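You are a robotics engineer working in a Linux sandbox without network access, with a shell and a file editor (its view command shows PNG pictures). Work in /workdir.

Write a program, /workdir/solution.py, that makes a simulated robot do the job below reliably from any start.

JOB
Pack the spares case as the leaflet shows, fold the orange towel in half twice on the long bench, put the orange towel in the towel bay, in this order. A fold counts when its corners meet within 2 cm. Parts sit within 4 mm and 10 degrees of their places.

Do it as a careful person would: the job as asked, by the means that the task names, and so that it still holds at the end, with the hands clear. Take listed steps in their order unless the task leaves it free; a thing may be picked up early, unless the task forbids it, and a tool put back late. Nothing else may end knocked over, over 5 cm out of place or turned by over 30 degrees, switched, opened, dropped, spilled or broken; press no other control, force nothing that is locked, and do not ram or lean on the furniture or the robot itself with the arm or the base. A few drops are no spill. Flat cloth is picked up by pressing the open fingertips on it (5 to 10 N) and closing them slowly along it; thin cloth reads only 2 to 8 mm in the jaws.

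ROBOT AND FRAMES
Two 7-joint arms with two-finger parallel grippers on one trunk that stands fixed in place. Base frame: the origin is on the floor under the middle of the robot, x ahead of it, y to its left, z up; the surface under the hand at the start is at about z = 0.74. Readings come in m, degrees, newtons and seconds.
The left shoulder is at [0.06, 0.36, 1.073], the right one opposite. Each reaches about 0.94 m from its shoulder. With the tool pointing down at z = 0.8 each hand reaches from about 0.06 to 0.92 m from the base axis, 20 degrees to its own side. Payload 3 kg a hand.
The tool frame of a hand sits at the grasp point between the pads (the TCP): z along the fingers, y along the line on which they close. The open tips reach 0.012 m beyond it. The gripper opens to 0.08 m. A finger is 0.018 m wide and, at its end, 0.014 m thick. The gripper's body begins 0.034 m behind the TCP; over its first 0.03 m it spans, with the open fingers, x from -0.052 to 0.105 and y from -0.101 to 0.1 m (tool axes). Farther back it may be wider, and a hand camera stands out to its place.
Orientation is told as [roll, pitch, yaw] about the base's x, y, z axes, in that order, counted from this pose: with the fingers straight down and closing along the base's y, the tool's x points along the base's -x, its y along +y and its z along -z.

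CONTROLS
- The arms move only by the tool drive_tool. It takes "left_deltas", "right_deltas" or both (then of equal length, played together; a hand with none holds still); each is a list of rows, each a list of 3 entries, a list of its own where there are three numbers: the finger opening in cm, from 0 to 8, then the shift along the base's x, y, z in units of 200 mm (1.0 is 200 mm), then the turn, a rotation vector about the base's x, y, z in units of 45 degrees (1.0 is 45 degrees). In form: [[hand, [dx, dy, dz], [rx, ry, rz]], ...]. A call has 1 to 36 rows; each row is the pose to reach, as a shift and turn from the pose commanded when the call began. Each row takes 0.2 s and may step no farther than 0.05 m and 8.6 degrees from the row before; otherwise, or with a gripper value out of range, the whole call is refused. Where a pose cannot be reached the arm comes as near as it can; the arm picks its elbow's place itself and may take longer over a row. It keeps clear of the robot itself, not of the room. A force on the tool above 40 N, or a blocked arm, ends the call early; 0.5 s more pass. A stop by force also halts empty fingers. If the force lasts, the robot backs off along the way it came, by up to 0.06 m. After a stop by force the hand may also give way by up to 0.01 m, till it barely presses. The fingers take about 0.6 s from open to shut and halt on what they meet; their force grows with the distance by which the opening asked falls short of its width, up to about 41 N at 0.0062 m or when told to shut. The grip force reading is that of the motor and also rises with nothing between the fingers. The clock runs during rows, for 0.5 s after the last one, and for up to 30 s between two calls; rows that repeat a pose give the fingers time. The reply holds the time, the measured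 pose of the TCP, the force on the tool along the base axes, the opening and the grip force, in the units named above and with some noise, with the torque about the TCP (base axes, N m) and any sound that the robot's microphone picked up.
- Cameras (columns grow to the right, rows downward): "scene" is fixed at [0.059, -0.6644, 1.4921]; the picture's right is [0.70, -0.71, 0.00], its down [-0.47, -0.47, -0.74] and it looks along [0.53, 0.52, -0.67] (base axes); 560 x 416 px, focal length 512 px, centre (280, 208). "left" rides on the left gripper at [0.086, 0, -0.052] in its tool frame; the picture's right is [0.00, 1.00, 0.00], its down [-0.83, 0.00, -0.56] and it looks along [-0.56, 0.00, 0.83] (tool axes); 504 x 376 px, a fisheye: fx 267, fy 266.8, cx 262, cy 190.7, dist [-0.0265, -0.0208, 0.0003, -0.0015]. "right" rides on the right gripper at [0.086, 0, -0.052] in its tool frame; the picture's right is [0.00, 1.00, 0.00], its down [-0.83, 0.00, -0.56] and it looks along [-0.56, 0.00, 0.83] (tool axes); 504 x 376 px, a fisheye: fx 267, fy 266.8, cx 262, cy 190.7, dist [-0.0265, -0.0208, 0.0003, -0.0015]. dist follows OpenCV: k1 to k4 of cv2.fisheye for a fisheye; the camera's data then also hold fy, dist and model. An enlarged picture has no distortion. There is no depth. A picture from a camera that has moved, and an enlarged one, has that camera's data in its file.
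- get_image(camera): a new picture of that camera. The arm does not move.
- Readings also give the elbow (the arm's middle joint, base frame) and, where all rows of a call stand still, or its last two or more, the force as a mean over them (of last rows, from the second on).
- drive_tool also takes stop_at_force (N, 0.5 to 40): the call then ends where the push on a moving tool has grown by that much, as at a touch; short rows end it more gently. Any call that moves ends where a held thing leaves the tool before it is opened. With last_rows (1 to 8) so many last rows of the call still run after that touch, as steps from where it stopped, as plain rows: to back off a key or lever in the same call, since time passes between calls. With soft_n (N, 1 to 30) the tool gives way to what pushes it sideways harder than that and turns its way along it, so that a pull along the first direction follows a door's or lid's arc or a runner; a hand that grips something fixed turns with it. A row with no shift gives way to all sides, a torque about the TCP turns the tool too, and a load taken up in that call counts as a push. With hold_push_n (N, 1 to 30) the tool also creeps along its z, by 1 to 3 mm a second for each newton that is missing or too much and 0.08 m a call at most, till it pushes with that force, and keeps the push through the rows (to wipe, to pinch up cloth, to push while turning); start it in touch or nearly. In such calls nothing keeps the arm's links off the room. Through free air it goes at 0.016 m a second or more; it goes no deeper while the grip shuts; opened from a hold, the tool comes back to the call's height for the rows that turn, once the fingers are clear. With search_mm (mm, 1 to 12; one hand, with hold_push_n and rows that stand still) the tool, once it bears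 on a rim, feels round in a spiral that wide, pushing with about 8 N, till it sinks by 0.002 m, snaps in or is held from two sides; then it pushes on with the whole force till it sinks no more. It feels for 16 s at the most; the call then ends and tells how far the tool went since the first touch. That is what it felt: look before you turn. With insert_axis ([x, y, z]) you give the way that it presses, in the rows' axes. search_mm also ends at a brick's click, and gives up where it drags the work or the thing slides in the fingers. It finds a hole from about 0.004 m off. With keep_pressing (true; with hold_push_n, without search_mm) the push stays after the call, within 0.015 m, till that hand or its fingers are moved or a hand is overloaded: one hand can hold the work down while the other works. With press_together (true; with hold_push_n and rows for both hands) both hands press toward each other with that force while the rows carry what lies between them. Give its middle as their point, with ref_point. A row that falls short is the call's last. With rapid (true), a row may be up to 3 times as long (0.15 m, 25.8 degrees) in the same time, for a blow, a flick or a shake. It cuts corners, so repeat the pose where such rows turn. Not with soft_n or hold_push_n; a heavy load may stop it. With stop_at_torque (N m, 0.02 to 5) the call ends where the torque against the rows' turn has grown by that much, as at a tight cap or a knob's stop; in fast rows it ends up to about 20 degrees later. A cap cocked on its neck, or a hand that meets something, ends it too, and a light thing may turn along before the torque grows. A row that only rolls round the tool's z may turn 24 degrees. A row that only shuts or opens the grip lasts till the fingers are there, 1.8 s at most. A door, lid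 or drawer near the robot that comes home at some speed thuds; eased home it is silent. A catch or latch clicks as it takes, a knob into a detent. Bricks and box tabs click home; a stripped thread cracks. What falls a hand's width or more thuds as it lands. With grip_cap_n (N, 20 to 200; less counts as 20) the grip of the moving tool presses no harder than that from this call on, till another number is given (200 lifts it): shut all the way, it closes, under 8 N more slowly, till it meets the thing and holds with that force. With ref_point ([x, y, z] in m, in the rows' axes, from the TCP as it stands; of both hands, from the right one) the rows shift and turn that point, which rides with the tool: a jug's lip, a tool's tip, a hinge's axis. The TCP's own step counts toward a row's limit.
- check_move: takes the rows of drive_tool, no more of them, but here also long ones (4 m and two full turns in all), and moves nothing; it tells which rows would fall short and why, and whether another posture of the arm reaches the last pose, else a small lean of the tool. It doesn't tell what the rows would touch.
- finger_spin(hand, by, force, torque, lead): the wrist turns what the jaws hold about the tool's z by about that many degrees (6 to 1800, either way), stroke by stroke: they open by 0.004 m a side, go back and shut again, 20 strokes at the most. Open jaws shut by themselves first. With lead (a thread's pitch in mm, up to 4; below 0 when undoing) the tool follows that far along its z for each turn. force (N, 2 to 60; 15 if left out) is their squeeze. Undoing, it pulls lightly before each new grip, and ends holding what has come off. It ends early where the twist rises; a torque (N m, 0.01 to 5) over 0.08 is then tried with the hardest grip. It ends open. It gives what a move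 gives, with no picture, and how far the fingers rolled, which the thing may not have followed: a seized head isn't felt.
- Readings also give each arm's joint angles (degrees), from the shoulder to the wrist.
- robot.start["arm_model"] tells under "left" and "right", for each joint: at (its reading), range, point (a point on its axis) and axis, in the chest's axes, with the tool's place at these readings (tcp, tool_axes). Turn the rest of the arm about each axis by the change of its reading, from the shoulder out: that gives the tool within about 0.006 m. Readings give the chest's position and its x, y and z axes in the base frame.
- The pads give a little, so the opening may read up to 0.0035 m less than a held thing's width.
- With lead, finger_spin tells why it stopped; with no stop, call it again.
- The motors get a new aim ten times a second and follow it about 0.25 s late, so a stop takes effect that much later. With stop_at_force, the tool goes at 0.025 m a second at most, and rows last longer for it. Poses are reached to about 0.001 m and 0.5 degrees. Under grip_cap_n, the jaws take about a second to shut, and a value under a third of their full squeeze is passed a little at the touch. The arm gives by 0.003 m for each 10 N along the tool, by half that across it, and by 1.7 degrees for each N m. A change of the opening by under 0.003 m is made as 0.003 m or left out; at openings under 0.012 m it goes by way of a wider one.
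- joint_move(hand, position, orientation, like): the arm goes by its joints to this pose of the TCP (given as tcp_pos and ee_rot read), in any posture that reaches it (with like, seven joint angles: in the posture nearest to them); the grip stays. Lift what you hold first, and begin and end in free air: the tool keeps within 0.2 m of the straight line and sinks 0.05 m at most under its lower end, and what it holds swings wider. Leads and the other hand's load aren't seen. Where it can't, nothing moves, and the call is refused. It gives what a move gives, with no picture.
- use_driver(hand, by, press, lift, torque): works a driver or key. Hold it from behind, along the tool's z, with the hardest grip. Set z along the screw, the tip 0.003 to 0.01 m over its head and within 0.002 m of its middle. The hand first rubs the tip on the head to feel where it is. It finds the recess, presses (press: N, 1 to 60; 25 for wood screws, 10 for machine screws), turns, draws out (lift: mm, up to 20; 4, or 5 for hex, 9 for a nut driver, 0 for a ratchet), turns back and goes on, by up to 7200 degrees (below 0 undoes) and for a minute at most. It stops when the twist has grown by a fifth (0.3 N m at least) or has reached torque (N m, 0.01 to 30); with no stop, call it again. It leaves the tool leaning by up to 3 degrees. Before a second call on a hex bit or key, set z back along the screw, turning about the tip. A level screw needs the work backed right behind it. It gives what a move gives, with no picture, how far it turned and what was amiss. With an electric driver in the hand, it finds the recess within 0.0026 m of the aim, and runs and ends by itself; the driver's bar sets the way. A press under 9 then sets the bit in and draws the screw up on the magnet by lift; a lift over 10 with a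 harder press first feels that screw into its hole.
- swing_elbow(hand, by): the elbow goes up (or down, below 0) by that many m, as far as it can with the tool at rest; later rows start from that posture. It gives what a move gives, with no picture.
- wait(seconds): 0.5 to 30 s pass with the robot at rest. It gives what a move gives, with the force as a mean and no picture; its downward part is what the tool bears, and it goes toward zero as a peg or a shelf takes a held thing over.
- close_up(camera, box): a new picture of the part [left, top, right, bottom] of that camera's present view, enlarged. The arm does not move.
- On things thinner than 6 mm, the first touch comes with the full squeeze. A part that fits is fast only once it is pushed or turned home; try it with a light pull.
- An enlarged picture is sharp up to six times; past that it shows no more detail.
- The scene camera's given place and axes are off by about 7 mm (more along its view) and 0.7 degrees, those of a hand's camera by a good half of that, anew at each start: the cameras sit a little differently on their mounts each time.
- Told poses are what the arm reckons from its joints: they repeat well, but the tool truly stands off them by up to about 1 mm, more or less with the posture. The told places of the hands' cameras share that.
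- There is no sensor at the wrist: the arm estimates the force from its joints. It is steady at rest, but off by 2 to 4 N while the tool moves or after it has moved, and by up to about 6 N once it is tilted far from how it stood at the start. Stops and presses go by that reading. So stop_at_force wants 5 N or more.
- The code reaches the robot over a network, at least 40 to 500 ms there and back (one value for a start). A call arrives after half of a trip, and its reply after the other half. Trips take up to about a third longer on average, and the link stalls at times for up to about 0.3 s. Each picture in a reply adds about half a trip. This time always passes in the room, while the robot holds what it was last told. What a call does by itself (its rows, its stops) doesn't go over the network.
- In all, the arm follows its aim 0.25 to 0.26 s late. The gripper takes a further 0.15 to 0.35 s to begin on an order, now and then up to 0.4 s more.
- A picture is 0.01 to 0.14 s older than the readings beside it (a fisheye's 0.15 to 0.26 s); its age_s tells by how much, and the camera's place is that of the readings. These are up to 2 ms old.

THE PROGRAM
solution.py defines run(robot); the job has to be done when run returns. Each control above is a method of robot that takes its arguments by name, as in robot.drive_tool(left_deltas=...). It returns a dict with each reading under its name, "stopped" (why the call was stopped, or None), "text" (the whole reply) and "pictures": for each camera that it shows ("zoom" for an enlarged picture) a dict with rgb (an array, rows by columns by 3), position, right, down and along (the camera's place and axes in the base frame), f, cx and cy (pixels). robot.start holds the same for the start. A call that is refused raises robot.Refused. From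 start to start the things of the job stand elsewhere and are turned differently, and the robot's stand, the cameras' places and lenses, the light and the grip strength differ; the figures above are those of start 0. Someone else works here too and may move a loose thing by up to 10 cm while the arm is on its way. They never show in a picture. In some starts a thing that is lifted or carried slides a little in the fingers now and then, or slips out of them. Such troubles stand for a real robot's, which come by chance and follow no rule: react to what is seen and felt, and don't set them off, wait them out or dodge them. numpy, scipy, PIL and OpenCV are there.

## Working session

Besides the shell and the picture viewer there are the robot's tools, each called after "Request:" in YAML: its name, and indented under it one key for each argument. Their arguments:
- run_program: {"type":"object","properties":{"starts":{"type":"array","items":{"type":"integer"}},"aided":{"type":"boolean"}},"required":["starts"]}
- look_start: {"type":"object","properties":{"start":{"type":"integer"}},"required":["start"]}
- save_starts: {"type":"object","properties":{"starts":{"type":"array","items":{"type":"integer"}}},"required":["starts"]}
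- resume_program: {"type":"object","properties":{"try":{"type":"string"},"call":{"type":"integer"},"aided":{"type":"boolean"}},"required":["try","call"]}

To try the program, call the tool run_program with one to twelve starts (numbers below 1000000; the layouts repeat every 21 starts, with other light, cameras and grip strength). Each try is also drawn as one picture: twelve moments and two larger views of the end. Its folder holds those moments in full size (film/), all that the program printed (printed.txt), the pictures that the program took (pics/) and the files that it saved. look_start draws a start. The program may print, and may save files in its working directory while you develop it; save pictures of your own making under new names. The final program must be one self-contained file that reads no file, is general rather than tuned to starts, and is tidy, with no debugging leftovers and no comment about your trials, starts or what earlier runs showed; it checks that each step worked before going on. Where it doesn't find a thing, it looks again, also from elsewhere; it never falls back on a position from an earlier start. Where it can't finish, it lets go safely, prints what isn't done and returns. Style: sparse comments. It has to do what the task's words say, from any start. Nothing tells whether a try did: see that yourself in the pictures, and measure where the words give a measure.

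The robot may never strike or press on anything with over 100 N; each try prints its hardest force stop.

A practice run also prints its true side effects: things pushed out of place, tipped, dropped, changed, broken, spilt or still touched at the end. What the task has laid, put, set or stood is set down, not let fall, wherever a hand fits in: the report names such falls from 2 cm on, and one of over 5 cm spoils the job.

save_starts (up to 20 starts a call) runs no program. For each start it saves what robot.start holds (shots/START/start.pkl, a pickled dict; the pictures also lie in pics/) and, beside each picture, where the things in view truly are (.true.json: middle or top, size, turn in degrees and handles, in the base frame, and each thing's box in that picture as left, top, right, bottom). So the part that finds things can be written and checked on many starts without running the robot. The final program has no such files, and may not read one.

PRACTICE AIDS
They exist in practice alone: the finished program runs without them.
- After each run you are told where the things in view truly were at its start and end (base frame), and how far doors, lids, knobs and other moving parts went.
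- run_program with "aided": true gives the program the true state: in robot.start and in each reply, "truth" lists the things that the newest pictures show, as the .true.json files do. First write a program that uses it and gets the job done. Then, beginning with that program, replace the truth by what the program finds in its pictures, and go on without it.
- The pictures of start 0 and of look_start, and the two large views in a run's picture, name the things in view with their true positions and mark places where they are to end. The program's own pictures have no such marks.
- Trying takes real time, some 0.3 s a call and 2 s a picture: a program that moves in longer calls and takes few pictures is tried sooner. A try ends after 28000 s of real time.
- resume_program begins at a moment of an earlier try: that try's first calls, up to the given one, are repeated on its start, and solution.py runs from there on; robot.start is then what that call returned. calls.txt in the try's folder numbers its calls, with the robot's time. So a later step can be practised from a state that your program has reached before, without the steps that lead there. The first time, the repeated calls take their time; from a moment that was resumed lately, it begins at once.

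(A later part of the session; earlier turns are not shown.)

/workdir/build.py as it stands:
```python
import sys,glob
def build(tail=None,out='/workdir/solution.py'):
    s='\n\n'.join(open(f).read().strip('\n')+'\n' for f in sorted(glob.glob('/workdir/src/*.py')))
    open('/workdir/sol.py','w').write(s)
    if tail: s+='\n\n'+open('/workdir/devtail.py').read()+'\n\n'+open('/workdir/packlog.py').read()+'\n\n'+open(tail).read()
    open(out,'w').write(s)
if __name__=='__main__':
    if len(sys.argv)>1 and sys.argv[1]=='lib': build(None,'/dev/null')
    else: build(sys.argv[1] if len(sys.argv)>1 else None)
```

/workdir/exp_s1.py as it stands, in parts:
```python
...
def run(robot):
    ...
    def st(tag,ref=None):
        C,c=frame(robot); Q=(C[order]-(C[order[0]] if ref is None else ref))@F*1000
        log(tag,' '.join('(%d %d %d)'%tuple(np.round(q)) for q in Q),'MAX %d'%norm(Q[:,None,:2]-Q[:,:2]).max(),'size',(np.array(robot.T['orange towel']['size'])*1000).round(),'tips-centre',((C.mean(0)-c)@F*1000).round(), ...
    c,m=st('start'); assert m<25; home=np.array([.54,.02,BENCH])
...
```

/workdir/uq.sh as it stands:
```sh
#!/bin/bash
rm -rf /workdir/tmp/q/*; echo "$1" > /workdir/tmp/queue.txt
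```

```bash
cd /workdir && cat src/00_core.py
```

```text
"""Pack the spares case, fold the orange towel twice and lay it in the towel bay."""
import copy
import itertools
from typing import NamedTuple

import cv2
import numpy as np
from scipy import ndimage
from scipy.optimize import least_squares, minimize
from scipy.spatial.transform import Rotation

BENCH = 0.74
UP = np.array([0.0, 0.0, 1.0])
DOWNWARD = np.diag([-1.0, 1.0, -1.0])
SIDE = {"left": 1, "right": -1}
OTHER = {"left": "right", "right": "left"}
SHOULDER = {hand: np.array([0.06, 0.36 * side, 1.073]) for hand, side in SIDE.items()}
LENS, SIGHT = np.array([0.086, 0.0, -0.052]), np.array([-0.56, 0.0, 0.83])
TIP = 0.012
SAFE, TALLEST = 0.9, 0.825
ORIGIN = np.zeros(3), np.eye(3)
PLAY = 0.0045


class Trouble(Exception):
    """A step did not come off."""


# ---------------------------------------------------------------- geometry

def unit(v):
    v = np.asarray(v, float)
    return v / (np.linalg.norm(v, axis=-1, keepdims=True) + 1e-12)


def norm(v):
    return np.linalg.norm(v, axis=-1)


def wrap(degrees):
    return (degrees + 180.0) % 360.0 - 180.0


def turn(vector):
    return Rotation.from_rotvec(np.reshape(vector, (-1, 3))).as_matrix().reshape(*np.shape(vector), 3)


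def spin(degrees):
    c, s = np.cos(np.radians(degrees)), np.sin(np.radians(degrees))
    return np.array([[c, -s, 0], [s, c, 0], [0, 0, 1.0]])


def lean(degrees):
    c, s = np.cos(np.radians(degrees)), np.sin(np.radians(degrees))
    return np.array([[c, 0, s], [0, 1.0, 0], [-s, 0, c]])


def tool(yaw, pitch=0.0):
    """Tool axes; a positive pitch raises the camera's side."""
    return spin(yaw) @ lean(pitch) @ DOWNWARD


def heading(v):
    return np.degrees(np.arctan2(v[1], v[0]))


def bearing(degrees):
    return spin(degrees)[:, 0]


def at(xy, z):
    return np.array([xy[0], xy[1], z], float)


def angle(a, b):
    return np.degrees(np.arccos(np.clip(np.sum(unit(a) * unit(b), -1), -1, 1)))


def swing(a, b):
    """The rotation vector of the shortest turn from direction a to b."""
    axis = np.cross(a, b)
    if norm(axis) < 1e-9:
        axis = np.cross(a, [0.6, 0.8, 0.0])
    return unit(axis) * np.radians(angle(a, b))


def turn_between(Ra, Rb):
    return Rotation.from_matrix(Rb @ Ra.T).as_rotvec()


def yaw_and_tilt(R):
    tilt = swing(-UP, R[:, 2])
    return heading(-(turn(-tilt) @ R)[:, 0]), tilt


# ---------------------------------------------------------------- pictures

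class View:
    """A picture with the place of its camera."""

    def __init__(self, data, mount=np.zeros(6)):
        self.data = data
        self.rgb = np.ascontiguousarray(data["rgb"])
        self.shape = self.rgb.shape[:2]
        self.focal = np.array([data["f"], data.get("fy", data["f"])], float)
        self.centre = np.array([data["cx"], data["cy"]], float) - 0.5
        self.dist = data["dist"] if data.get("model") == "fisheye" else None
        u, _, vt = np.linalg.svd(np.array([data["right"], data["down"], data["along"]], float).T)
        self.told = np.array(data["position"], float), u @ vt
        self.hidden = np.zeros(self.shape, bool)
        self.maps = {}
        self.remount(mount)

    def remount(self, mount):
        position, axes = self.told
        self.eye = position + axes @ mount[:3]
        self.axes = axes @ turn(mount[3:])

    def project(self, points):
        c = (np.asarray(points) - self.eye) @ self.axes
        if self.dist is None:
            return self.centre + self.focal * c[..., :2] / np.maximum(c[..., 2:], 1e-3)
        r = np.hypot(c[..., 0], c[..., 1]) + 1e-12
        t = np.minimum(np.arctan2(r, c[..., 2]), 1.4)
        bent = t * (1 + sum(k * t ** (2 * i + 2) for i, k in enumerate(self.dist)))
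        return self.centre + self.focal * c[..., :2] * (bent / r)[..., None]

    def on_plane(self, z):
        """For an enlarged picture: the points at a height that its pixels show."""
        u, v = np.meshgrid(np.arange(self.shape[1]), np.arange(self.shape[0]))
        rays = np.dstack([(np.dstack([u, v]) - self.centre) / self.focal, np.ones(self.shape)]) @ self.axes.T
        return self.eye + rays * (z - self.eye[2]) / np.minimum(rays[..., 2:], -0.05)

    def inside(self, pixels, border=0):
        return ((pixels >= border) & (pixels <= np.array(self.shape[::-1]) - 1 - border)).all(-1)

    def sample(self, image, pixels):
        if not pixels.size:
            return np.zeros(pixels.shape[:-1] + image.shape[2:], image.dtype)
        got = cv2.remap(image, np.float32(pixels).reshape(-1, pixels.shape[-2], 2), None, cv2.INTER_LINEAR)
        return got.reshape(pixels.shape[:-1] + image.shape[2:])

    def colour(self):
        if "colour" not in self.maps:
            self.maps["colour"] = cv2.GaussianBlur(np.float32(self.rgb), (0, 0), 0.8) / 255
        return self.maps["colour"]

    def tone(self):
        """Log ratios of red and of blue to green, and log brightness."""
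        if "tone" not in self.maps:
            r, g, b = cv2.split(np.log(self.colour() + 0.02))
            self.maps["tone"] = cv2.merge([r - g, b - g, (r + g + b) / 3])
        return self.maps["tone"]

    def cover(self, *hulls):
        """The pixels within the convex hulls of sets of points."""
        mask = np.zeros(self.shape, np.uint8)
        for points in hulls:
            if ((points - self.eye) @ self.axes[:, 2]).min() > 0.005:
                cv2.fillConvexPoly(mask, cv2.convexHull(np.int32(self.project(points).clip(-9e3, 9e3))), 1)
        return mask > 0

    def sees(self, pixels, border=2):
        return self.inside(pixels, border) & (self.sample(self.hidden.view(np.uint8), pixels) == 0)


# ---------------------------------------------------------------- the arms

def box_corners(low, high):
    return np.array(list(itertools.product(*zip(low, high))))


def hand_boxes(opening):
    """The gripper as boxes (low corner, high corner) in the tool frame; the four of the fingers come first."""
    g = opening / 2
    return np.array([
        [[-0.009, g, -0.012], [0.009, g + 0.0155, TIP]],
        [[-0.009, -g - 0.0155, -0.012], [0.009, -g, TIP]],
        [[-0.011, g + 0.004, -0.036], [0.011, g + 0.027, -0.010]],
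        [[-0.011, -g - 0.027, -0.036], [0.011, -g - 0.004, -0.010]],
        [[-0.021, -0.103, -0.070], [0.021, 0.103, -0.034]],
        [[-0.032, -0.105, -0.130], [0.032, 0.105, -0.065]],
        [[-0.052, -0.018, -0.086], [-0.020, 0.018, -0.044]],
        [[0.076, -0.016, -0.087], [0.101, 0.016, -0.054]],
        [[0.076, -0.016, -0.087], [0.113, 0.016, -0.068]],
        [[0.020, -0.008, -0.102], [0.085, 0.008, -0.070]],
        [[-0.050, -0.050, -0.290], [0.050, 0.050, -0.110]],
        [[-0.066, -0.090, -0.160], [0.066, 0.090, -0.115]],
    ])


def hand_gaps(p, R, opening, points):
    """For stacks of poses: how far each box of the hand is from the nearest of some points."""
    points = points[norm(points - p.mean(0)) < 0.32 + norm(p - p.mean(0)).max()]
    boxes = hand_boxes(opening)
    if not len(points):
        return np.ones((len(p), len(boxes)))
    local = np.float32((points - p[:, None]) @ R)
    gaps = []
    for low, high in np.float32(boxes):
        x, y, z = (np.maximum(low[k] - local[..., k], local[..., k] - high[k]) for k in range(3))
        outside = np.sqrt(np.maximum(x, 0) ** 2 + np.maximum(y, 0) ** 2 + np.maximum(z, 0) ** 2)
        gaps.append((outside + np.minimum(np.maximum(np.maximum(x, y), z), 0)).min(1))
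    return np.array(gaps).T


def hide_hand(view):
    p, R = view.tool
    g = view.opening / 2
    pad = box_corners([-0.0095, g - 0.0007, -0.007], [0.0095, g + 0.0157, TIP])
    link = np.r_[box_corners([-0.01, g + 0.007, -0.007], [0.01, g + 0.017, -0.005]),
                 box_corners([-0.012, g + 0.017, -0.026], [0.012, g + 0.028, -0.021])]
    root = box_corners([-0.012, g + 0.011, -0.04], [0.012, g + 0.028, -0.021])
    body = [box_corners([-0.025, y, -0.06], [0.024, y + 0.03, -0.033]) for y in np.arange(-0.105, 0.1, 0.03)]
    pieces = [piece * [1, side, 1] for piece in (pad, link, root) for side in (1, -1)] + body
    view.hidden = view.cover(*[piece @ R.T + p for piece in pieces])


def posture(hand, p, R):
    """Wrist, elbow and joints 5 to 7 of an arm with its elbow up, for stacks of tool poses."""
    shoulder = SHOULDER[hand]
    upper, fore = 0.3266, 0.3928
    z = R[..., 2]
    flange = p - 0.207 * z
    out = unit((flange - shoulder) * [1, 1, 0])
    offset = unit(np.cross(z, np.cross(out, UP)))
    for _ in range(8):
        wrist = flange - 0.088 * offset
        span = norm(wrist - shoulder)
        line = unit(wrist - shoulder)
        across = unit(np.cross(UP, line))
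        over = np.cross(line, across)
        s = np.clip(span, 0.1, upper + fore - 1e-3)
        a = np.arccos((upper ** 2 + s ** 2 - fore ** 2) / (2 * upper * s))[..., None]
        b = np.arccos((fore ** 2 + s ** 2 - upper ** 2) / (2 * fore * s))[..., None] + 0.2116
        forearm = np.cos(b) * line - np.sin(b) * over
        offset = unit(offset + unit(forearm - np.sum(forearm * z, -1, keepdims=True) * z))
    elbow = shoulder + upper * (np.cos(a) * line + np.sin(a) * over)
    hinge = np.cross(offset, z)
    q7 = np.degrees(np.arctan2(np.sum(offset * R[..., 1], -1), -np.sum(offset * R[..., 0], -1)))
    return wrist, elbow, span, angle(hinge, across), angle(forearm, z), wrap(SIDE[hand] * -q7 + 45) - 45


def strain(hand, p, R, nearest=0.3):
    """How awkward tool poses are for an arm: 0 is easy, 1 and more is out of reach."""
    _, _, span, q5, q6, q7 = posture(hand, p, R)
    return np.max([(span - 0.62) / 0.09, 1 + (nearest - span) / 0.1, (q5 - 45) / 70, (29 - q6) / 32, (q6 - 115) / 40,
                   (np.abs(q7 + 45) - 115) / 42, 0 * span], axis=0)


def arms_apart(left, right):
    """The room between the forearms and wrists of the two arms, for stacks of their tool poses."""
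    t = np.linspace(0, 1, 7)[:, None]
    links = []
    for hand, (p, R) in zip(SIDE, (left, right)):
        wrist, elbow, tip, z = (v[..., None, :] for v in (*posture(hand, p, R)[:2], p, R[..., 2]))
        links.append(np.concatenate([elbow + t * (wrist - elbow), tip - (0.14 + 0.12 * t) * z], -2))
    return norm(links[0][..., None, :] - links[1][..., None, :, :]).min((-1, -2)) - 0.11


def leaning(hand, p, R, degrees):
    """Tool axes with the fingers leaning away from the shoulder, which stretches the reach."""
    axis = np.cross(unit((p - SHOULDER[hand]) * [1, 1, 0]), UP)
    return turn(np.radians(degrees) * axis) @ R


def eased(hand, p, R, limit=0.7):
    """The tool's axes, leaning no more than the reach calls for."""
    leans = np.array(sorted(range(-24, 40, 3), key=abs))
    options = leaning(hand, p, R, leans[:, None])
    load = strain(hand, np.tile(p, (len(options), 1)), options)
    return options[np.argmin(np.maximum(load, limit) + 0.003 * np.abs(leans))]


def viewpoint(hand, eye, target, yaw):
    """The easiest tool pose, turned little from a yaw, with the camera at an eye and facing a target; and its cost."""
    yaws = np.arange(0, 360, 15)
    R = np.array([turn(swing(tool(y) @ SIGHT, target - eye)) @ tool(y) for y in yaws])
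    p = eye - R @ LENS
    cost = np.maximum(strain(hand, p, R), 0.5) + 0.001 * np.abs(wrap(yaws - yaw)) + 0.004 * angle(R[..., 2], -UP)
    return (p[cost.argmin()], R[cost.argmin()]), cost.min()


def route(hand, start, end, t):
    """Poses at the fractions t of the way between two, turning so that the wrist stays within its range."""
    (yaw0, tilt0), (yaw1, tilt1) = yaw_and_tilt(start[1]), yaw_and_tilt(end[1])
    middle0, middle1 = (heading(p - SHOULDER[hand]) - 45 * SIDE[hand] for p in (start[0], end[0]))
    wound0, wound1 = SIDE[hand] * (posture(hand, *map(np.array, zip(start, end)))[-1] + 45)
    sweep = (wound1 + wrap(yaw1 - middle1 - wound1)) - (wound0 + wrap(yaw0 - middle0 - wound0)) + wrap(middle1 - middle0)
    if abs(sweep) > 335 and norm((end[0] - start[0])[:2]) < 0.1:
        sweep = wrap(sweep)
    t = np.asarray(t)[:, None]
    R = turn(tilt0 + t * (tilt1 - tilt0)) @ turn(np.radians(yaw0 + t * sweep) * UP) @ DOWNWARD
    return start[0] + t * (end[0] - start[0]), R


def rows_needed(hand, start, end):
    _, R = route(hand, start, end, np.linspace(0, 1, 13))
    turning = np.degrees(norm(Rotation.from_matrix(R[1:] @ R[:-1].transpose(0, 2, 1)).as_rotvec())).max() * 12
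    return max(norm(end[0] - start[0]) / 0.048, turning / 8.2)


class Rig:
    """The robot's controls in terms of poses in the base frame."""

    def __init__(self, robot):
        self.robot = robot
        self.now = robot.start
        self.asked = {hand: 0.08 for hand in SIDE}
        self.mount = {hand: np.zeros(6) for hand in SIDE}
        self.lens = {}
        for hand in SIDE:
            data = robot.start["pictures"][hand]
            p, R = self.pose(hand)
            local = {key: R.T @ data[key] for key in ("right", "down", "along")}
            self.lens[hand] = View({**data, **local, "position": R.T @ (data["position"] - p)})

    def pose(self, hand):
        R = Rotation.from_euler("xyz", self.now[hand + "_ee_rot"], degrees=True).as_matrix() @ DOWNWARD
        return np.array(self.now[hand + "_tcp_pos"], float), R

    def opening(self, hand):
        return self.now[hand + "_opening"]

    def wait(self, seconds):
        self.now = self.robot.wait(seconds=seconds)

    def drive(self, rows, **options):
        """Play rows of (position, axes, opening) for one or both hands; returns why they were stopped, if they were."""
        count = len(next(iter(rows.values())))
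        for first in range(0, count, 36):
            deltas = {}
            for hand, poses in rows.items():
                p0, R0 = poses[first - 1][:2] if first else self.pose(hand)
                deltas[hand + "_deltas"] = [
                    [float(np.clip(g * 100, 0, 8)), ((p - p0) / 0.2).tolist(),
                     (np.degrees(turn_between(R0, R)) / 45).tolist()] for p, R, g in poses[first:first + 36]]
                self.asked[hand] = poses[first:first + 36][-1][2]
            self.now = self.robot.drive_tool(**deltas, **options)
            if self.now["stopped"] or "out of reach" in self.now["text"]:
                return self.now["stopped"] or "out of reach"
        return None

    def move_both(self, stops, grip=None, pace=1.0, rest=0, **options):
        """Move hands through as many stops each, in step."""
        rows = {hand: [] for hand in stops}
        paths = [[self.pose(hand), *stops[hand]] for hand in stops]
        for legs in zip(*[list(zip(path, path[1:])) for path in paths]):
            count = int(max(rows_needed(hand, *leg) for hand, leg in zip(stops, legs)) / pace) + 1
            for hand, leg in zip(stops, legs):
                g = self.asked[hand] if grip is None else grip
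                rows[hand] += [(p, R, g) for p, R in zip(*route(hand, *leg, np.arange(1, count + 1) / count))]
        return self.drive({hand: poses + poses[-1:] * rest for hand, poses in rows.items()}, **options)

    def move(self, hand, *stops, **options):
        return self.move_both({hand: stops}, **options)

    def go(self, stops, **options):
        """Like move_both, for free air: a move that is cut short is an error."""
        stopped = self.move_both(stops, **options)
        if stopped:
            raise Trouble(f"a move was cut short ({stopped})")

    def over(self, hand, height=SAFE):
        p, R = self.pose(hand)
        return at(p, max(p[2], height)), R

    def park(self, *hands):
        """Take empty hands up and out to their sides, with the elbows up."""
        homes = {hand: (np.array([0.4, 0.63 * SIDE[hand], 1.05]), tool(0)) for hand in hands}
        away = [hand for hand in hands if self.miss(hand, *homes[hand]) > 0.02]
        if away and self.move_both({hand: [self.over(hand), homes[hand]] for hand in away}):
            for hand in away:
                self.move(hand, self.over(hand))
                self.move(hand, homes[hand])
        for hand in away:
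            bent = np.abs(self.now[hand + "_joint angles"])[[2, 4]].max() > 65
            if (bent or self.miss(hand, *homes[hand]) > 0.02) and not self.unwind(hand, *homes[hand]):
                raise Trouble(f"the {hand} arm cannot be parked")

    def unwind(self, hand, p, R):
        """Go by the joints to a pose, with the elbow up and a little outward; whether the arm could."""
        wrist, *_, q7 = posture(hand, p, R)
        like = [-SIDE[hand] * heading(wrist - SHOULDER[hand]) - 24, 30, 22, 115, -20, 40, q7 + 14]
        angles = Rotation.from_matrix(R @ DOWNWARD).as_euler("xyz", degrees=True)
        try:
            self.now = self.robot.joint_move(hand=hand, position=p.tolist(), orientation=angles.tolist(),
                                             like=[float(q) for q in like])
        except self.robot.Refused:
            return False
        return True

    def untwist(self, hand):
        """Put an empty arm right if its wrist has got wound the other way round."""
        if abs(self.now[hand + "_joint angles"][6] - posture(hand, *self.pose(hand))[-1]) > 100:
            self.move(hand, self.over(hand))
            p = self.pose(hand)[0] + 0.03 * UP
            self.unwind(hand, p, tool(heading(p - SHOULDER[hand])))

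    def gather(self, poses, grip):
        """Bring both hands near some poses, a little to their own sides, with the elbows out of each other's way."""
        spots = {hand: at(p, SAFE + 0.02) + [0, 0.07 * SIDE[hand], 0] for hand, (p, _) in poses.items()}
        wide = {hand: (p, eased(hand, p, poses[hand][1])) for hand, p in spots.items()}
        self.move_both({hand: [self.over(hand), wide[hand]] for hand in SIDE}, grip)
        for hand in SIDE:
            if not 3 < self.now[hand + "_joint angles"][2] < 70 or self.miss(hand, *wide[hand]) > 0.02:
                self.unwind(hand, *wide[hand])

    def set_grip(self, hands, openings, **options):
        return self.drive({hand: [(*self.pose(hand), g) for g in openings] for hand in hands}, **options)

    def miss(self, hand, p, R):
        """How far the hand is from a pose, in m, with a degree counted as a millimetre."""
        p0, R0 = self.pose(hand)
        return max(norm(p - p0), np.degrees(norm(turn_between(R0, R))) / 1000)

    def face(self, hand, eye, target, yaw=None):
        """Bring an empty hand's camera to an eye, or as near as the arm reaches."""
        self.untwist(hand)
        pose, _ = viewpoint(hand, eye, target, yaw_and_tilt(self.pose(hand)[1])[0] if yaw is None else yaw)
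        stopped = self.move(hand, self.over(hand), pose, grip=0.08, rest=2)
        if stopped == "out of reach":
            self.wait(0.5)
        elif stopped:
            raise Trouble(f"a move was cut short ({stopped})")

    def look(self, hand, centre=None, radius=None):
        """A picture from a hand's camera: the whole of it, or enlarged about a point."""
        p, R = self.pose(hand)
        if centre is None:
            data = self.robot.get_image(camera=hand)["pictures"][hand]
        else:
            lens = self.lens[hand]
            local = R.T @ (centre - p)
            half = int(np.clip(lens.focal[0] * np.arctan(radius / norm(local - lens.eye)), 42, 150))
            u, v = np.clip(lens.project(local), half, np.array(lens.shape[::-1]) - half).astype(int).tolist()
            data = self.robot.close_up(camera=hand, box=[u - half, v - half, u + half, v + half])["pictures"]["zoom"]
        view = View(data, self.mount[hand])
        view.hand, view.tool, view.opening = hand, (p, R), self.opening(hand)
        hide_hand(view)
        return view
```

```bash
cd /workdir && cat src/60_cloth.py src/90_job.py src/30_site.py; cat packlog.py; cat devtail.py; cat exp_u.py | head -40
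```

```text
# ---------------------------------------------------------------- seeing the towel

def sides(corners):
    return norm(corners - np.roll(corners, 1, axis=0))


class Corner:
    """A tip of the towel's outline: the directions and lengths of its two edges, and how like a real corner it is."""

    def __init__(self, point, ways, lengths, score):
        self.point, self.ways, self.lengths, self.score = point, ways, lengths, score
        self.inward = unit(ways[0] + ways[1])


class Cloth:
    """The towel from above: its outline, and its height over the bench from the parallax of its weave."""
    CELL, HALF, PITCH = 0.00125, 0.27, 0.002

    def __init__(self, views, middle, level):
        self.views = views
        steps = np.arange(-self.HALF, self.HALF, self.CELL)
        self.origin = middle[:2] - self.HALF
        self.xy = np.dstack(np.meshgrid(middle[0] + steps, middle[1] + steps))
        votes, sights, bench, kinds, weaves = 0, 0, True, [], []
        for view in views:
            pixels = view.project(self.plane(level))
            tone = view.tone() - wood_tone(view.sample(view.tone(), pixels)[view.sees(pixels)])
            orange = (tone[..., 0] > 0.15) & (tone[..., 1] < 0.05) & (tone[..., 1] > -0.75)
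            wood = norm(tone[..., :2]) < 0.1
            plain = ndimage.binary_erosion(orange, iterations=3) | ndimage.binary_erosion(wood, iterations=5)
            grey = np.log(np.float32(view.rgb).mean(-1) + 5)
            weaves.append(np.tanh((blur(grey, 0.7) - blur(grey, 2.2)) / 0.015) * (plain & ~view.hidden))
            kinds.append((orange, wood))
        self.align(views, [weave * orange for weave, (orange, _) in zip(weaves, kinds)], level)
        for view, (orange, wood) in zip(views, kinds):
            pixels = view.project(self.plane(level))
            seen = view.sees(pixels)
            votes += seen * view.sample(np.float32(orange), pixels)
            sights += seen
            bench &= seen & (view.sample(np.float32(wood), pixels) > 0.5)
        mask = cv2.morphologyEx(np.uint8(votes > 0.6 * sights), cv2.MORPH_OPEN, np.ones((3, 3)))
        contours, _ = cv2.findContours(mask, cv2.RETR_EXTERNAL, cv2.CHAIN_APPROX_NONE)
        contour = max(contours, key=cv2.contourArea, default=None)
        self.area = 0 if contour is None else cv2.contourArea(contour) * self.CELL ** 2
        if self.area < 0.004:
            raise Trouble("the towel is not in sight")
        self.mask = cv2.drawContours(np.zeros_like(mask), [contour], 0, 1, -1) > 0
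        self.whole = not (ndimage.binary_dilation(self.mask, iterations=3) & ~ndimage.binary_erosion(sights > 0)).any()
        self.centre = at(self.xy[self.mask].mean(0), BENCH)
        self.outline = self.trace(self.origin + contour[:, 0] * self.CELL)
        self.height = self.relief(views, weaves, ndimage.binary_erosion(bench, iterations=16))
        self.corners = self.find_corners()

    def plane(self, height):
        return np.dstack([self.xy, np.full(self.xy.shape[:2], BENCH + height)])

    def align(self, views, weaves, level):
        """Shift the cameras a little, so that the weave moves only along the lines between them."""
        layers = [np.float32(view.sample(weave, view.project(self.plane(level)))) for view, weave in zip(views, weaves)]
        rows, errors = np.zeros((3, 3, 3)), []
        for row, (i, j) in zip(rows, itertools.combinations(range(3), 2)):
            match = cv2.matchTemplate(layers[i], layers[j][16:-16, 16:-16], cv2.TM_CCORR)
            match = cv2.resize(match, None, fx=5, fy=5, interpolation=cv2.INTER_CUBIC)
            shift = at((np.array(cv2.minMaxLoc(match)[3]) - 82) / 5 * self.CELL, 0)
            row[j] = unit(np.cross(UP, views[j].eye - views[i].eye))
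            row[i] = -row[j]
            errors.append(shift @ row[j])
        if np.abs(errors).max() < 0.007:
            for view, shift in zip(views, np.linalg.lstsq(rows.reshape(3, 9), errors)[0].reshape(3, 3)):
                view.eye = view.eye + shift

    def trace(self, points):
        """Evenly spaced points, anticlockwise."""
        if cv2.contourArea(np.float32(points), True) < 0:
            points = points[::-1]
        points = ndimage.gaussian_filter1d(points, 1.2, axis=0, mode="wrap")
        run = np.r_[0, np.cumsum(norm(np.diff(points, axis=0)))]
        even = np.arange(0, run[-1], self.PITCH)
        return np.c_[np.interp(even, run, points[:, 0]), np.interp(even, run, points[:, 1]), np.full(len(even), BENCH)]

    def relief(self, views, weaves, wood):
        levels = np.arange(-0.008, 0.052, 0.0015)
        match = []
        for level in levels:
            layers = [view.sample(weave, view.project(self.plane(level))) for view, weave in zip(views, weaves)]
            power = sum(layer ** 2 for layer in layers)
            agreement = blur(sum(layers) ** 2 - power, 3.2) / (blur(power, 3.2) + 0.05)
            match.append(agreement + 0.7 * blur(agreement, 8))
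        match = np.array(match)
        fine = np.arange(levels[0], 0.008, 0.0002)
        on_wood = ndimage.map_coordinates(match[:, wood].sum(1), [(fine - levels[0]) / 0.0015])
        return ndimage.median_filter(levels[match.argmax(0)], 5) - fine[on_wood.argmax()]

    def read(self, grid, points):
        cells = np.rint((np.asarray(points)[..., :2] - self.origin) / self.CELL).astype(int).clip(0, len(grid) - 1)
        return grid[cells[..., 1], cells[..., 0]]

    def find_corners(self):
        line = self.outline
        ahead, behind = (unit(np.roll(line, -k, axis=0) - line) for k in (11, -11))
        tip = np.where(np.cross(ahead, behind)[:, 2] > 0, angle(ahead, behind), 180)
        corners = []
        for i in np.nonzero((tip < 128) & (tip == ndimage.minimum_filter1d(tip, 17, mode="wrap")))[0]:
            edges = [line[(i + sign * np.arange(140)) % len(line)] for sign in (1, -1)]
            ways = [unit(side[13:20].mean(0) - side[3:8].mean(0)) for side in edges]
            point = line[i] - 0.001 * unit(ways[0] + ways[1])
            lengths, rough = [], 0
            for side, way in zip(edges, ways):
                along = unit(side[8:] - side[:-8])
                bent = angle(along[2:], unit(side[10:] - point)) > 28
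                lengths.append(norm(side[(bent.argmax() if bent.any() else 130) + 6] - point))
                rough += np.abs((side[2:20] - point) @ np.cross(UP, way)).mean()
            patch = [point + a * ways[0] + b * ways[1] for a in (0.01, 0.02, 0.03) for b in (0.01, 0.02, 0.03)]
            thick = max(np.median(self.read(self.height, patch)) - 0.007, 0)
            score = np.exp(-((angle(*ways) - 90) / 20) ** 2 - (rough / 0.006) ** 2) / (1 + (thick / 0.005) ** 2)
            corners.append(Corner(point, ways, lengths, score))
        return corners

    def quad(self):
        """Corners of the four straight sides that fit the outline, and how far the outline strays from them."""
        line = self.outline[:, :2]
        box = cv2.boxPoints(cv2.minAreaRect(np.float32(line))).astype(float)
        lines = []
        for a, b in zip(box, np.roll(box, -1, axis=0)):
            along = unit(b - a)
            run, off = (line - a) @ along / norm(b - a), np.abs((line - a) @ [-along[1], along[0]])
            near = line[(run > 0.1) & (run < 0.9) & (off < 0.03)]
            if len(near) < 10:
                return np.c_[box, np.full(4, BENCH)], 1.0
            vx, vy, x, y = cv2.fitLine(np.float32(near), cv2.DIST_L1, 0, 1e-4, 1e-3).ravel()
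            lines.append([-vy, vx, vx * y - vy * x])
        lines = np.array(lines, float)
        corners = np.array([np.linalg.lstsq(lines[[i - 1, i], :2], lines[[i - 1, i], 2])[0] for i in range(4)])
        stray = max(norm(line - corners[:, None]).min(1).max(), np.abs(line @ lines[:, :2].T - lines[:, 2]).min(1).max())
        return np.c_[corners, np.full(4, BENCH)], stray

    def top_edge(self, origin, inward, along):
        """How far inward from a point the edge of the top layer lies: the first sharp line met on the way out."""
        depths, slants = np.arange(0.06, -0.016, -0.0005), np.linspace(-0.35, 0.35, 15)
        run = np.linspace(0.006, 0.034, 40)
        points = origin + (depths[:, None] + slants[:, None, None] * run)[..., None] * inward + run[:, None] * along
        power = 0
        for view in self.views:
            tone = view.sample(view.tone(), view.project(points)).mean(2)
            fine, broad = (ndimage.gaussian_filter1d(tone, width, axis=1, order=1) for width in (1.2, 3))
            power += ndimage.maximum_filter1d(((fine - broad) ** 2).sum(-1), 3, axis=1)
        strength = np.sqrt(power.max(0))
        peaks = (strength == ndimage.maximum_filter1d(strength, 11)) & (strength > 4 * np.percentile(strength, 35))
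        return depths[peaks.argmax()]
# ---------------------------------------------------------------- the job

def clear_hands(rig):
    """Set down whatever a hand still holds, and take both hands away."""
    for hand in SIDE:
        if rig.asked[hand] == 0:
            p, R = rig.pose(hand)
            if rig.opening(hand) > 0.002:
                rig.move(hand, (at(p, BENCH + 0.025), R), stop_at_force=8)
            rig.set_grip([hand], [min(rig.opening(hand) + 0.03, 0.08)] * 3)
    rig.park(*SIDE)


def fold_and_stow(rig, site, packer):
    towel = Towel(rig, site)
    for attempt in range(8):
        try:
            cloth = towel.fold_twice(0.017 + 0.001 * attempt)
            if cloth:
                packer.survey_case()
                if towel.put_away(cloth):
                    site.towel = np.zeros((0, 3))
                    return True
        except Trouble as trouble:
            print(f"Starting on the towel again: {trouble}.")
            clear_hands(rig)
            towel.place = look_round(rig, lambda mosaic: find_towel(mosaic, site.bench)).mean(0)
    return False


def run(robot):
    rig, parts, stowed = Rig(robot), SHAPES, False
    try:
        calibrate(rig)
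        site = look_round(rig, find_site)
        packer = Packer(rig, site)
        packer.survey()
        parts = packer.pack_all()
        stowed = fold_and_stow(rig, site, packer)
        packer.inspect()
        parts = packer.unpacked() and packer.pack_all()
    except (Trouble, robot.Refused) as trouble:
        print(f"Stopped: {trouble}.")
    try:
        clear_hands(rig)
    except (Trouble, robot.Refused) as trouble:
        print(f"The hands may not be clear: {trouble}.")
    undone = [f"packing the {shape.name}" for shape in parts] + ["folding and stowing the towel"] * (not stowed)
    print("Not done: " + ", ".join(undone) + "." if undone else "Done.")
# ---------------------------------------------------------------- the bench and what stands on it

BENCH_HALF, BOARD_HALF, CASE_HALF, LEAFLET_HALF = (0.95, 0.399), (0.08, 0.155), (0.098, 0.176), (0.21, 0.095)
BOARD_TOP, FLOOR, FOAM, RIM = BENCH + 0.008, BENCH + 0.005, BENCH + 0.017, BENCH + 0.03
BAY, FOAM_MIDDLE, FOAM_HALF = np.array([0, 0.082, FLOOR]), np.array([0, -0.091, 0]), np.array([0.094, 0.08])


class Slab:
    """A rectangle on the bench; its own frame keeps the base frame's heights."""

    def __init__(self, centre, yaw, half):
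        self.centre, self.yaw, self.half = at(centre, 0), yaw, np.array(half)
        self.axes = spin(yaw)

    def world(self, points):
        return np.asarray(points) @ self.axes.T + self.centre

    def local(self, points):
        return (points - self.centre) @ self.axes

    def distance(self, points):
        d = np.abs(self.local(points)[..., :2]) - self.half
        return norm(np.maximum(d, 0)) + np.minimum(d.max(-1), 0)

    def corners(self, z):
        return self.world(box_corners([*-self.half, z], [*self.half, z]))

    def border(self, z, spacing=0.008):
        return self.world(rounded_box(*self.half, 0.002, spacing)[0] + z * UP)


class Site:
    """Where things are. The case's y points to its towel bay, the bench's and the leaflet's away from the robot."""

    def __init__(self, bench, board, case, leaflet, wood):
        self.bench, self.board, self.case, self.leaflet, self.wood = bench, board, case, leaflet, wood
        self.parts = {}
        self.towel = np.zeros((0, 3))

    def seat(self, shape):
        """A shape in its pocket."""
        return Part(shape, self.case.world(at(shape.pocket, FLOOR + shape.height / 2)), self.case.axes)

    def seated(self, part):
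        seat = self.seat(part.shape)
        askew = 0 if part.shape.round else 90 - abs(90 - angle(part.axes[:, 0], seat.axes[:, 0]))
        return norm(part.centre - seat.centre) < 0.005 and max(part.tilt(), askew) < 7

    def leaflet_face(self):
        return self.leaflet.world([[x, -0.095 + 0.134 * t, BENCH + 0.265 * t]
                                   for x in np.linspace(-0.21, 0.21, 22) for t in np.linspace(0, 1, 16)])

    def leaflet_hull(self):
        return self.leaflet.world([[x, y, z] for x in (-0.225, 0.225)
                                   for y, z in ((-0.105, BENCH), (0.11, BENCH), (0.04, BENCH + 0.28))])

    def obstacles(self, without=None):
        divider = [[x, -0.009, RIM] for x in np.arange(-0.09, 0.1, 0.008)]
        points = [self.case.border(RIM), self.case.border(RIM - 0.012), self.case.world(divider)]
        if self.leaflet:
            points.append(self.leaflet_face())
        return np.concatenate(points + [part.skin() for shape, part in self.parts.items() if shape is not without])

    def room(self, points):
        """The distance to the nearest thing that stands on the bench, or to its edge."""
        slabs = [slab.distance(points) for slab in (self.board, self.case, self.leaflet) if slab]
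        return np.min(slabs + [-self.bench.distance(points)], axis=0)

    def spots(self, spacing=0.015):
        """A grid of free points on the bench in front of the robot."""
        grid = np.array([[x, y, BENCH] for x in np.arange(0.3, 0.85, spacing) for y in np.arange(-0.4, 0.3, spacing)])
        return grid[self.room(grid) > 0.03]
import re
def _tr(shape):
    t=[t for n,t in SPY[0].T.items() if n.endswith(shape.name)]
    return t[0] if t else None
def _d(part):
    if not part: return None
    t=_tr(part.shape); s='%s c%s tilt %.1f'%(part.shape.name,np.round(part.centre,4),part.tilt())
    if hasattr(part,'score'): s+=' sc %.2f con %.2f m %.2f odds %.2f'%(part.score,part.contour,part.match,part.rest.odds)
    s+=' sup %.2f'%part.support
    if t: s+=' | err %s ttilt %s'%(np.round((part.centre-t['centre'])*1000,1),t['tilt'])
    return s
def _wrap(owner,name,after,before=None):
    f=getattr(owner,name) if owner else globals()[name]
    def g(*a,**k):
        if before: before(*a,**k)
        try: r=f(*a,**k)
        except Trouble as e:
            log('TROUBLE in',name,':',e); raise
        if after: after(r,*a,**k)
        return r
    setattr(owner,name,g) if owner else globals().__setitem__(name,g)
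PARTS=open('parts.pkl','wb')
def _keep(kind,part,views):
    if part: pickle.dump((kind,part.shape.name,part.centre,part.axes,[v.n for v in views]),PARTS); PARTS.flush()
_wrap(None,'settle',lambda r,p,rest,views,reaches: (log('  confirm',_d(r)),_keep('confirm',r,views)) if len(reaches)==4 else None)
_wrap(None,'find_part',lambda r,sh,site,views,*a: (log('  find',sh.name,_d(r)),_keep('find',r,views)))
_wrap(None,'fit_held',lambda r,p,v,k: log('  held None') if not r else (log('  held',_d(r),'shift(tool)',np.round((r.centre-p.centre)@v.tool[1]*1000,1),'swing %.1f'%angle(r.axis,p.axis),'con %.2f'%contour(r,[v])[0]),_keep('held',r,[v])))
def _slab(r,slab,*a,**k):
    t=SPY[0].T.get('yellow spares case')
    if slab.half[0]==CASE_HALF[0]: log('  case sup %.2f'%r[1],'shift',np.round((r[0].world(FOAM_MIDDLE)-slab.world(FOAM_MIDDLE))[:2]*1000,1),'%.2f'%(r[0].yaw-slab.yaw),t and np.round((r[0].centre-t['centre'])[:2]*1000,1))
_wrap(None,'snap_slab',_slab)
def _mv(m,site,terrain,part,*a):
    if not m: return log('PLAN none',_d(part))
    log('PLAN t=%.0f'%SPY[0].time,part.shape.name,m.hand,'cost %.2f'%m.cost,'hold',np.round(m.hold.p[0]*1000+[0,0,part.shape.height*500]),'pitch %.0f'%(angle(m.hold.R[0][:,2],-UP)*np.sign(m.hold.R[0][2,0])),'w %.1f'%(m.hold.width[0]*1000),'case' if m.goals.in_case else 'bench',np.round(m.pose[0],3),np.round(m.goal[0],3))
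_wrap(None,'plan_move',_mv)
_wrap(Packer,'lower',lambda r,s,h,*a,**k: (r or s.rig.now['stopped']) and log('  lower left %.1f'%(r*1000),s.rig.now[h+'_wrist_force'],(s.rig.now['stopped'] or '')[:70]))
_wrap(Packer,'pick',lambda r,s,p,t,m: log('  picked' if r else '  not picked','%.1f'%(s.rig.opening(m.hand)*1000)))
_wrap(Packer,'place',lambda r,s,*a: log('  placed',_d(r)))
_wrap(Packer,'search',None,lambda s,sh: log('SEARCH',sh.name))
_wrap(Packer,'pack',lambda r,s,sh: log('PACKED' if sh in s.packed else 'FAILED',sh.name,'t=%.0f'%SPY[0].time))
_wrap(Packer,'feel_in',lambda r,s,h,pose: log('  FEEL left %.1f'%(r*1000),np.round((s.rig.pose(h)[0]-pose[0])*1000,1),s.rig.now[h+'_wrist_force'],s.rig.now['stopped'],[l for l in s.rig.now['text'].split('\n') if not re.match(r'(left|right|time|chest)[_ ]',l)]))
_wrap(Packer,'inspect',lambda r,s: (log('INSPECTED',[x.name for x in s.unpacked()],'t=%.0f'%SPY[0].time),verdict()),lambda s: log('INSPECT'))
_wrap(None,'orient',lambda r,p,v: r is not p and log('  FLIPPED',p.shape.name))
def _tc():
    t=SPY[0].T.get('orange towel')
    if not t: return ''
    C=np.array(t['own_corners']); D=np.sort(norm(C[:,None,:2]-C[:,:2])[np.triu_indices(4,1)])*1000
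    return 'TRUE d %s z %s'%(np.round(D).astype(int),np.round((C[:,2]-BENCH)*1000).astype(int))
def _lk(c,s,layers=1):
    q,stray=c.quad(); log('LOOK',layers,'t=%.0f'%SPY[0].time,np.round(c.centre[:2],3),'sides',np.round(norm(q-np.roll(q,1,0))*1000).astype(int),'stray %.0f'%(stray*1000),_tc())
_wrap(Towel,'look',_lk)
for _n in ('spread_by_edge','spread_by_tip','in_bay','put_away'): _wrap(Towel,_n,lambda r,*a,_n=_n: log(' ',_n,r))
_wrap(Towel,'lay_end',lambda r,s,sense,span,w,l,*a: log('  lay to',np.round(r[0]-(l/2-.01)*bearing(r[1]-90*sense),3)[:2],round(r[1]),'sense',sense,'span %.2f'%span))
_wrap(Towel,'find_home',lambda r,s: log('HOME',r))
_wrap(Towel,'plan_folds',lambda r,s,c: sys._getframe(2).f_code.co_name=='spread' and log('  plan cost %.2f'%r[0],'way',round(heading(r[1][1].mean(0)-c.mean(0))),'end',round(heading(r[1][1][0]-r[1][1][1]))))
IDX=[None]
def _C(): return np.array(SPY[0].T['orange towel']['own_corners']) if 'orange towel' in SPY[0].T else None
def _uv(s,d): return np.round(np.asarray(d)@np.array([s.open_end,s.open_side]).T*1000).astype(int).tolist()
def _spr(r,s):
    C=_C()
    if C is not None:
        lo=r[1]; a,a2=norm(C-lo[:,None]).argmin(1); rest=[k for k in range(4) if k not in (a,a2)]; b,b2=sorted(rest,key=lambda k: norm(C[k]-C[a])); IDX[0]=[a,b,b2,a2],C
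        log('  FLAT sil-true',np.round((lo-C[[a,a2]])[:,:2]*1000).astype(int).tolist())
_wrap(Towel,'spread',_spr)
def _st(r,s,c,lo):
    t=''
    if IDX[0]: (a,b,b2,a2),C0=IDX[0]; C=_C(); t='TRUE %s A moved %s'%(_uv(s,[C[b]-C[a],C[b2]-C[a2]]),_uv(s,(C-C0)[[a,a2]]))
    log('  STRIP est',r and _uv(s,r[1]),'sil',r and _uv(s,r[0]-lo),t)
_wrap(Towel,'strip_tips',_st)
def _tt(r,s,c):
    t=''
    if IDX[0]: (a,b,b2,a2),C0=IDX[0]; C=_C(); t="TRUE B,B',A' %s A moved %s sil-A %s"%(_uv(s,C[[b,b2,a2]]-C[a]),_uv(s,C[a]-C0[a]),r and _uv(s,r[0]-C[a]))
    log('  TOP est-sil',r and _uv(s,r[1]-r[0]),t)
_wrap(Towel,'top_tip',_tt)
_wrap(Towel,'spread_of',lambda r,s,lo,top,off: log('  est gap %.1f'%(r*1000),"A'",_uv(s,top-lo)))
_wrap(Towel,'lift',lambda r,s,poses,*a: log('  lift',r,[(h[0],np.round(poses[h][0][:2],3).tolist(),s.rig.opening(h)) for h in poses]))
_wrap(Towel,'fold_twice',lambda r,s,*a: log('FOLDED' if r else 'FOLD FAILED','t=%.0f'%SPY[0].time))
def verdict():
    T=SPY[0].T; t=T.get('yellow spares case')
    if not t: return
    c=Slab(t['centre'],t['yaw'],CASE_HALF); out=[]
    for sh in SHAPES:
        p=_tr(sh)
        if p: out.append('%s %.1f/%d'%(sh.name.split()[0][:4]+sh.name.split()[-1][:2],norm(c.local(np.array(p['centre']))-at(sh.pocket,FLOOR+sh.height/2))*1000,p['tilt']))
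    log('END',*out)
_unw=Rig.unwind
def _unw2(s,h,p,R):
    q=s.now[h+'_joint angles']; t=SPY[0].time; r=_unw(s,h,p,R); log('  unwind',h,r,np.round(q).astype(int),'->',np.round(s.now[h+'_joint angles']).astype(int),'%.1fs'%(SPY[0].time-t)); return r
Rig.unwind=_unw2
_drv=Rig.drive
def _drv2(s,rows,**o):
    r=_drv(s,rows,**o)
    if r=='out of reach': log('  SHORT',sys._getframe(2).f_code.co_name,re.findall(r'(\w+) hand out of reach.*?\((row.*?degrees)',s.now['text']))
    return r
Rig.drive=_drv2
import pickle, time, sys
class Spy:
    """dev: logs calls, keeps truth, pickles views"""
    def __init__(s,r):
        s.r=r; s.start=r.start; s.Refused=r.Refused; s.T={}; s.n=0; s.upd(r.start)
        if not all(h in (r.start.get('pictures') or {}) for h in SIDE):
            got=[s.upd(r.get_image(camera=h)) for h in SIDE]; s.n=3; s.start={**r.wait(seconds=.5),'pictures':{**got[0]['pictures'],**got[1]['pictures']}}
    def upd(s,r):
        s.time=r.get('time_s',getattr(s,'time',0))
        for t in r.get('truth') or []: s.T[t['name']]=t
        return r
    def __getattr__(s,name):
        def f(**kw):
            r=s.upd(getattr(s.r,name)(**kw)); s.n+=1
            if name=='drive_tool':
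                o={k:v for k,v in kw.items() if 'deltas' not in k}
                print(s.n,r['time_s'],round(time.time()-T0),[(h[0],len(kw[h+'_deltas']),r[h+'_tcp_pos'],r[h+'_ee_rot'],r[h+'_wrist_force'],r[h+'_opening'],r[h+'_grip_force'],r[h+'_joint angles']) for h in SIDE if h+'_deltas' in kw],o,r['stopped'] or '',[l for l in r['text'].split('\n') if 'sound' in l or 'short' in l or 'heard' in l] or '',file=CALLS,flush=True)
            return r
        return f
CALLS=open('drive.txt','w'); LOG=open('log.txt','w'); VIEWS=open('views.pkl','wb'); SPY=[None]; T0=time.time()
def log(*a):
    with np.printoptions(precision=4 if "PREC" not in globals() else PREC,suppress=True,linewidth=200): print('[%d]'%SPY[0].n,*a,file=LOG,flush=True)
def spy(robot):
    SPY[0]=Spy(robot); return SPY[0]
_look=Rig.look
def _look2(self,hand,centre=None,radius=None,*a,**k):
    v=_look(self,hand,centre,radius,*a,**k); d=dict(v.data); d['rgb']=cv2.imencode('.jpg',v.rgb,[1,97,cv2.IMWRITE_JPEG_SAMPLING_FACTOR,cv2.IMWRITE_JPEG_SAMPLING_FACTOR_444])[1]
    v.n=SPY[0].n
    pickle.dump(dict(n=v.n,data=d,hand=hand,tool=v.tool,opening=v.opening,mount=self.mount[hand].copy(),centre=centre,radius=radius,truth=dict(SPY[0].T),by=sys._getframe(1).f_code.co_name),VIEWS); VIEWS.flush()
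    return v
Rig.look=_look2
import os
PREC=0
def nextpar():
    Q=eval(open('/workdir/tmp/queue.txt').read())
    for i,q in enumerate(Q):
        try: os.mkdir('/workdir/tmp/q/%d'%i); return q
        except FileExistsError: pass
def true_site(robot):
    robot.get_image(camera='scene')
    T=robot.T; S=lambda n,half,k='centre': Slab(T[n][k],T[n]['yaw'],half) if n in T else None
    return Site(S('long bench',BENCH_HALF,'top'),S('spares board',BOARD_HALF),S('yellow spares case',CASE_HALF),S('spares leaflet',LEAFLET_HALF),{})
def shot(robot,P,half=55):
    u,v=View(robot.scene).project(P).astype(int).tolist()
    z=robot.close_up(camera='scene',box=[u-half,v-half,u+half,v+half])['pictures']['zoom']; cv2.imwrite('s%03d.jpg'%robot.n,z['rgb'][:,:,::-1])
def cs(robot):
    r=robot.get_image(camera='scene'); robot.scene=r['pictures']['scene']
    if not any(t['name']=='orange towel' for t in r['truth']): robot.get_image(camera='left')
    return np.array(robot.T['orange towel']['own_corners'])
class Strip:
    """truth: frame with x along way (toward the stationary end), y toward the open side"""
    def __init__(s,robot,toward_robot=True):
        s.robot=robot; C=cs(robot); o=np.argsort(C[:,0]*(1 if toward_robot else -1)); st,mv=o[:2],o[2:]
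        st=st[np.argsort(C[st,2])]; mv=mv[np.argsort(-C[mv,2])]; s.order=np.r_[st,mv]
        s.way=unit((C[st].mean(0)-C[mv].mean(0))*[1,1,0]); s.side=np.cross(UP,s.way); s.side*=np.sign((C.mean(0)-robot.T['orange towel']['centre'])@s.side)
        s.o=at(C[st[0]],BENCH); s.F=np.array([s.way,s.side,UP]).T
    def st(s,tag,rig=None,pic=False,at_=-.08):
        C=cs(s.robot)[s.order]; Q=(C-s.o)@s.F*1000
        log(tag,' '.join('(%d %d %d)'%tuple(np.round(q)) for q in Q),'MAX %d'%norm(Q[:,None,:2]-Q[:,:2]).max(),rig and [rig.opening(h) for h in SIDE])
        if pic: shot(s.robot,s.o+at_*s.way-.06*s.side+.02*UP,65)
        return C
def shift_top(tw,S,C,q):
    rig=tw.rig; way,side=S.way,S.side; a,b=at(C[1],BENCH),at(C[2],BENCH)
    spots=[a-q['inset']*way-q['deep']*side,b+q['inset']*way-q['deep']*side]
    poses,_,_=tw.pinch_poses([(spots[0],-way),(spots[1],way)],q['sw'])
    tw.pinch(poses,q['sw'],.012,q['spress'],0,-side); S.st(' top pinched',rig)
    P0={h:rig.pose(h) for h in SIDE}; h=q['lift']
    stops=[(0,h-.025,-.008),(q['s'],h-.025,-.008),(q['s'],q['low']-.025,0)]
    rig.move_both({k:[(p+s*way+z*UP+y*side,poses[k][1]) for s,z,y in stops] for k,(p,R) in P0.items()},pace=.4,rest=1); S.st(' top laid',rig,q.get('pics'),-.137)
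    tw.let_flop({k:(rig.pose(k)[0],poses[k][1]) for k in SIDE},side,.044); return S.st('shifted',rig)
def end_poses(middle,way,span,roll):
```

```bash
cd /workdir && sed -i "s/,'size',(np.array(robot.T\['orange towel'\]\['size'\])\*1000).round()//" exp_s1.py && ./uq.sh "[[dict(drag=(-.024,0),go=5),dict(drag=(-.024,0),go=8),dict(drag=(-.024,0),go=3),dict(drag=(-.024,0),go=0)]]" && python3 build.py exp_s1.py
```

```text
(no output)
```

Request:
resume_program:
  try: "072_start9"
  call: 153
  aided: true

```text
start 9: the program ran to its end; ended at 482 s after 54 calls; force stops 0; side effects: none; picture: runs/076_start9/film.png
truly, at the start (base frame, m): yellow spares case middle [0.558, -0.391, 0.755], turned 151.0 degrees; green grease pot middle [0.566, 0.243, 0.764], turned -78.0 degrees; orange seal pot middle [0.381, 0.262, 0.768], turned 109.0 degrees; blue line spool middle [0.468, 0.208, 0.758], turned 162.0 degrees; teal defog bottle middle [0.602, 0.368, 0.782], turned -58.0 degrees; marker beacon middle [0.501, 0.358, 0.779], turned -4.0 degrees; black valve stopper middle [0.367, 0.369, 0.763], turned -6.0 degrees; brass valve insert middle [0.429, 0.359, 0.76], turned 31.0 degrees; pink mouthpiece middle [0.636, 0.189, 0.751], turned -3.0 degrees; purple torch battery middle [0.614, 0.323, 0.78], turned -50.0 degrees; inflator nipple middle [0.319, 0.325, 0.748], turned 18.0 degrees; orange towel middle [0.592, 0.026, 0.762], its own corners [[0.563, -0.016, 0.743], [0.512, 0.073, 0.743], [0.547, 0.085, 0.785], [0.673, -0.084, 0.743]], 29% lying open; long bench top [0.699, -0.54, 0.74], turned -90.0 degrees; towel bay top [0.519, -0.463, 0.745], turned 151.0 degrees; spares board middle [0.498, 0.3, 0.748], turned -90.0 degrees
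truly, at the end (base frame, m): yellow spares case middle [0.558, -0.391, 0.755], turned 151.0 degrees; green grease pot middle [0.566, 0.243, 0.764], turned -78.0 degrees; orange seal pot middle [0.381, 0.262, 0.768], turned 109.0 degrees; blue line spool middle [0.468, 0.208, 0.758], turned 162.0 degrees; teal defog bottle middle [0.602, 0.368, 0.782], turned -58.0 degrees; marker beacon middle [0.501, 0.358, 0.779], turned -4.0 degrees; black valve stopper middle [0.367, 0.369, 0.763], turned -6.0 degrees; brass valve insert middle [0.429, 0.359, 0.76], turned 31.0 degrees; pink mouthpiece middle [0.636, 0.189, 0.751], turned -3.0 degrees; purple torch battery middle [0.614, 0.323, 0.78], turned -50.0 degrees; inflator nipple middle [0.319, 0.325, 0.748], turned 18.0 degrees; orange towel middle [0.54, 0.038, 0.76], its own corners [[0.475, 0.045, 0.743], [0.484, 0.031, 0.743], [0.478, 0.091, 0.756], [0.477, 0.107, 0.745]], 22% lying open; long bench top [0.699, -0.54, 0.74], turned -90.0 degrees; towel bay top [0.519, -0.463, 0.745], turned 151.0 degrees; spares board middle [0.498, 0.3, 0.748], turned -90.0 degrees; spares leaflet middle [0.938, -0.09, 0.873], turned -83.0 degrees
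```

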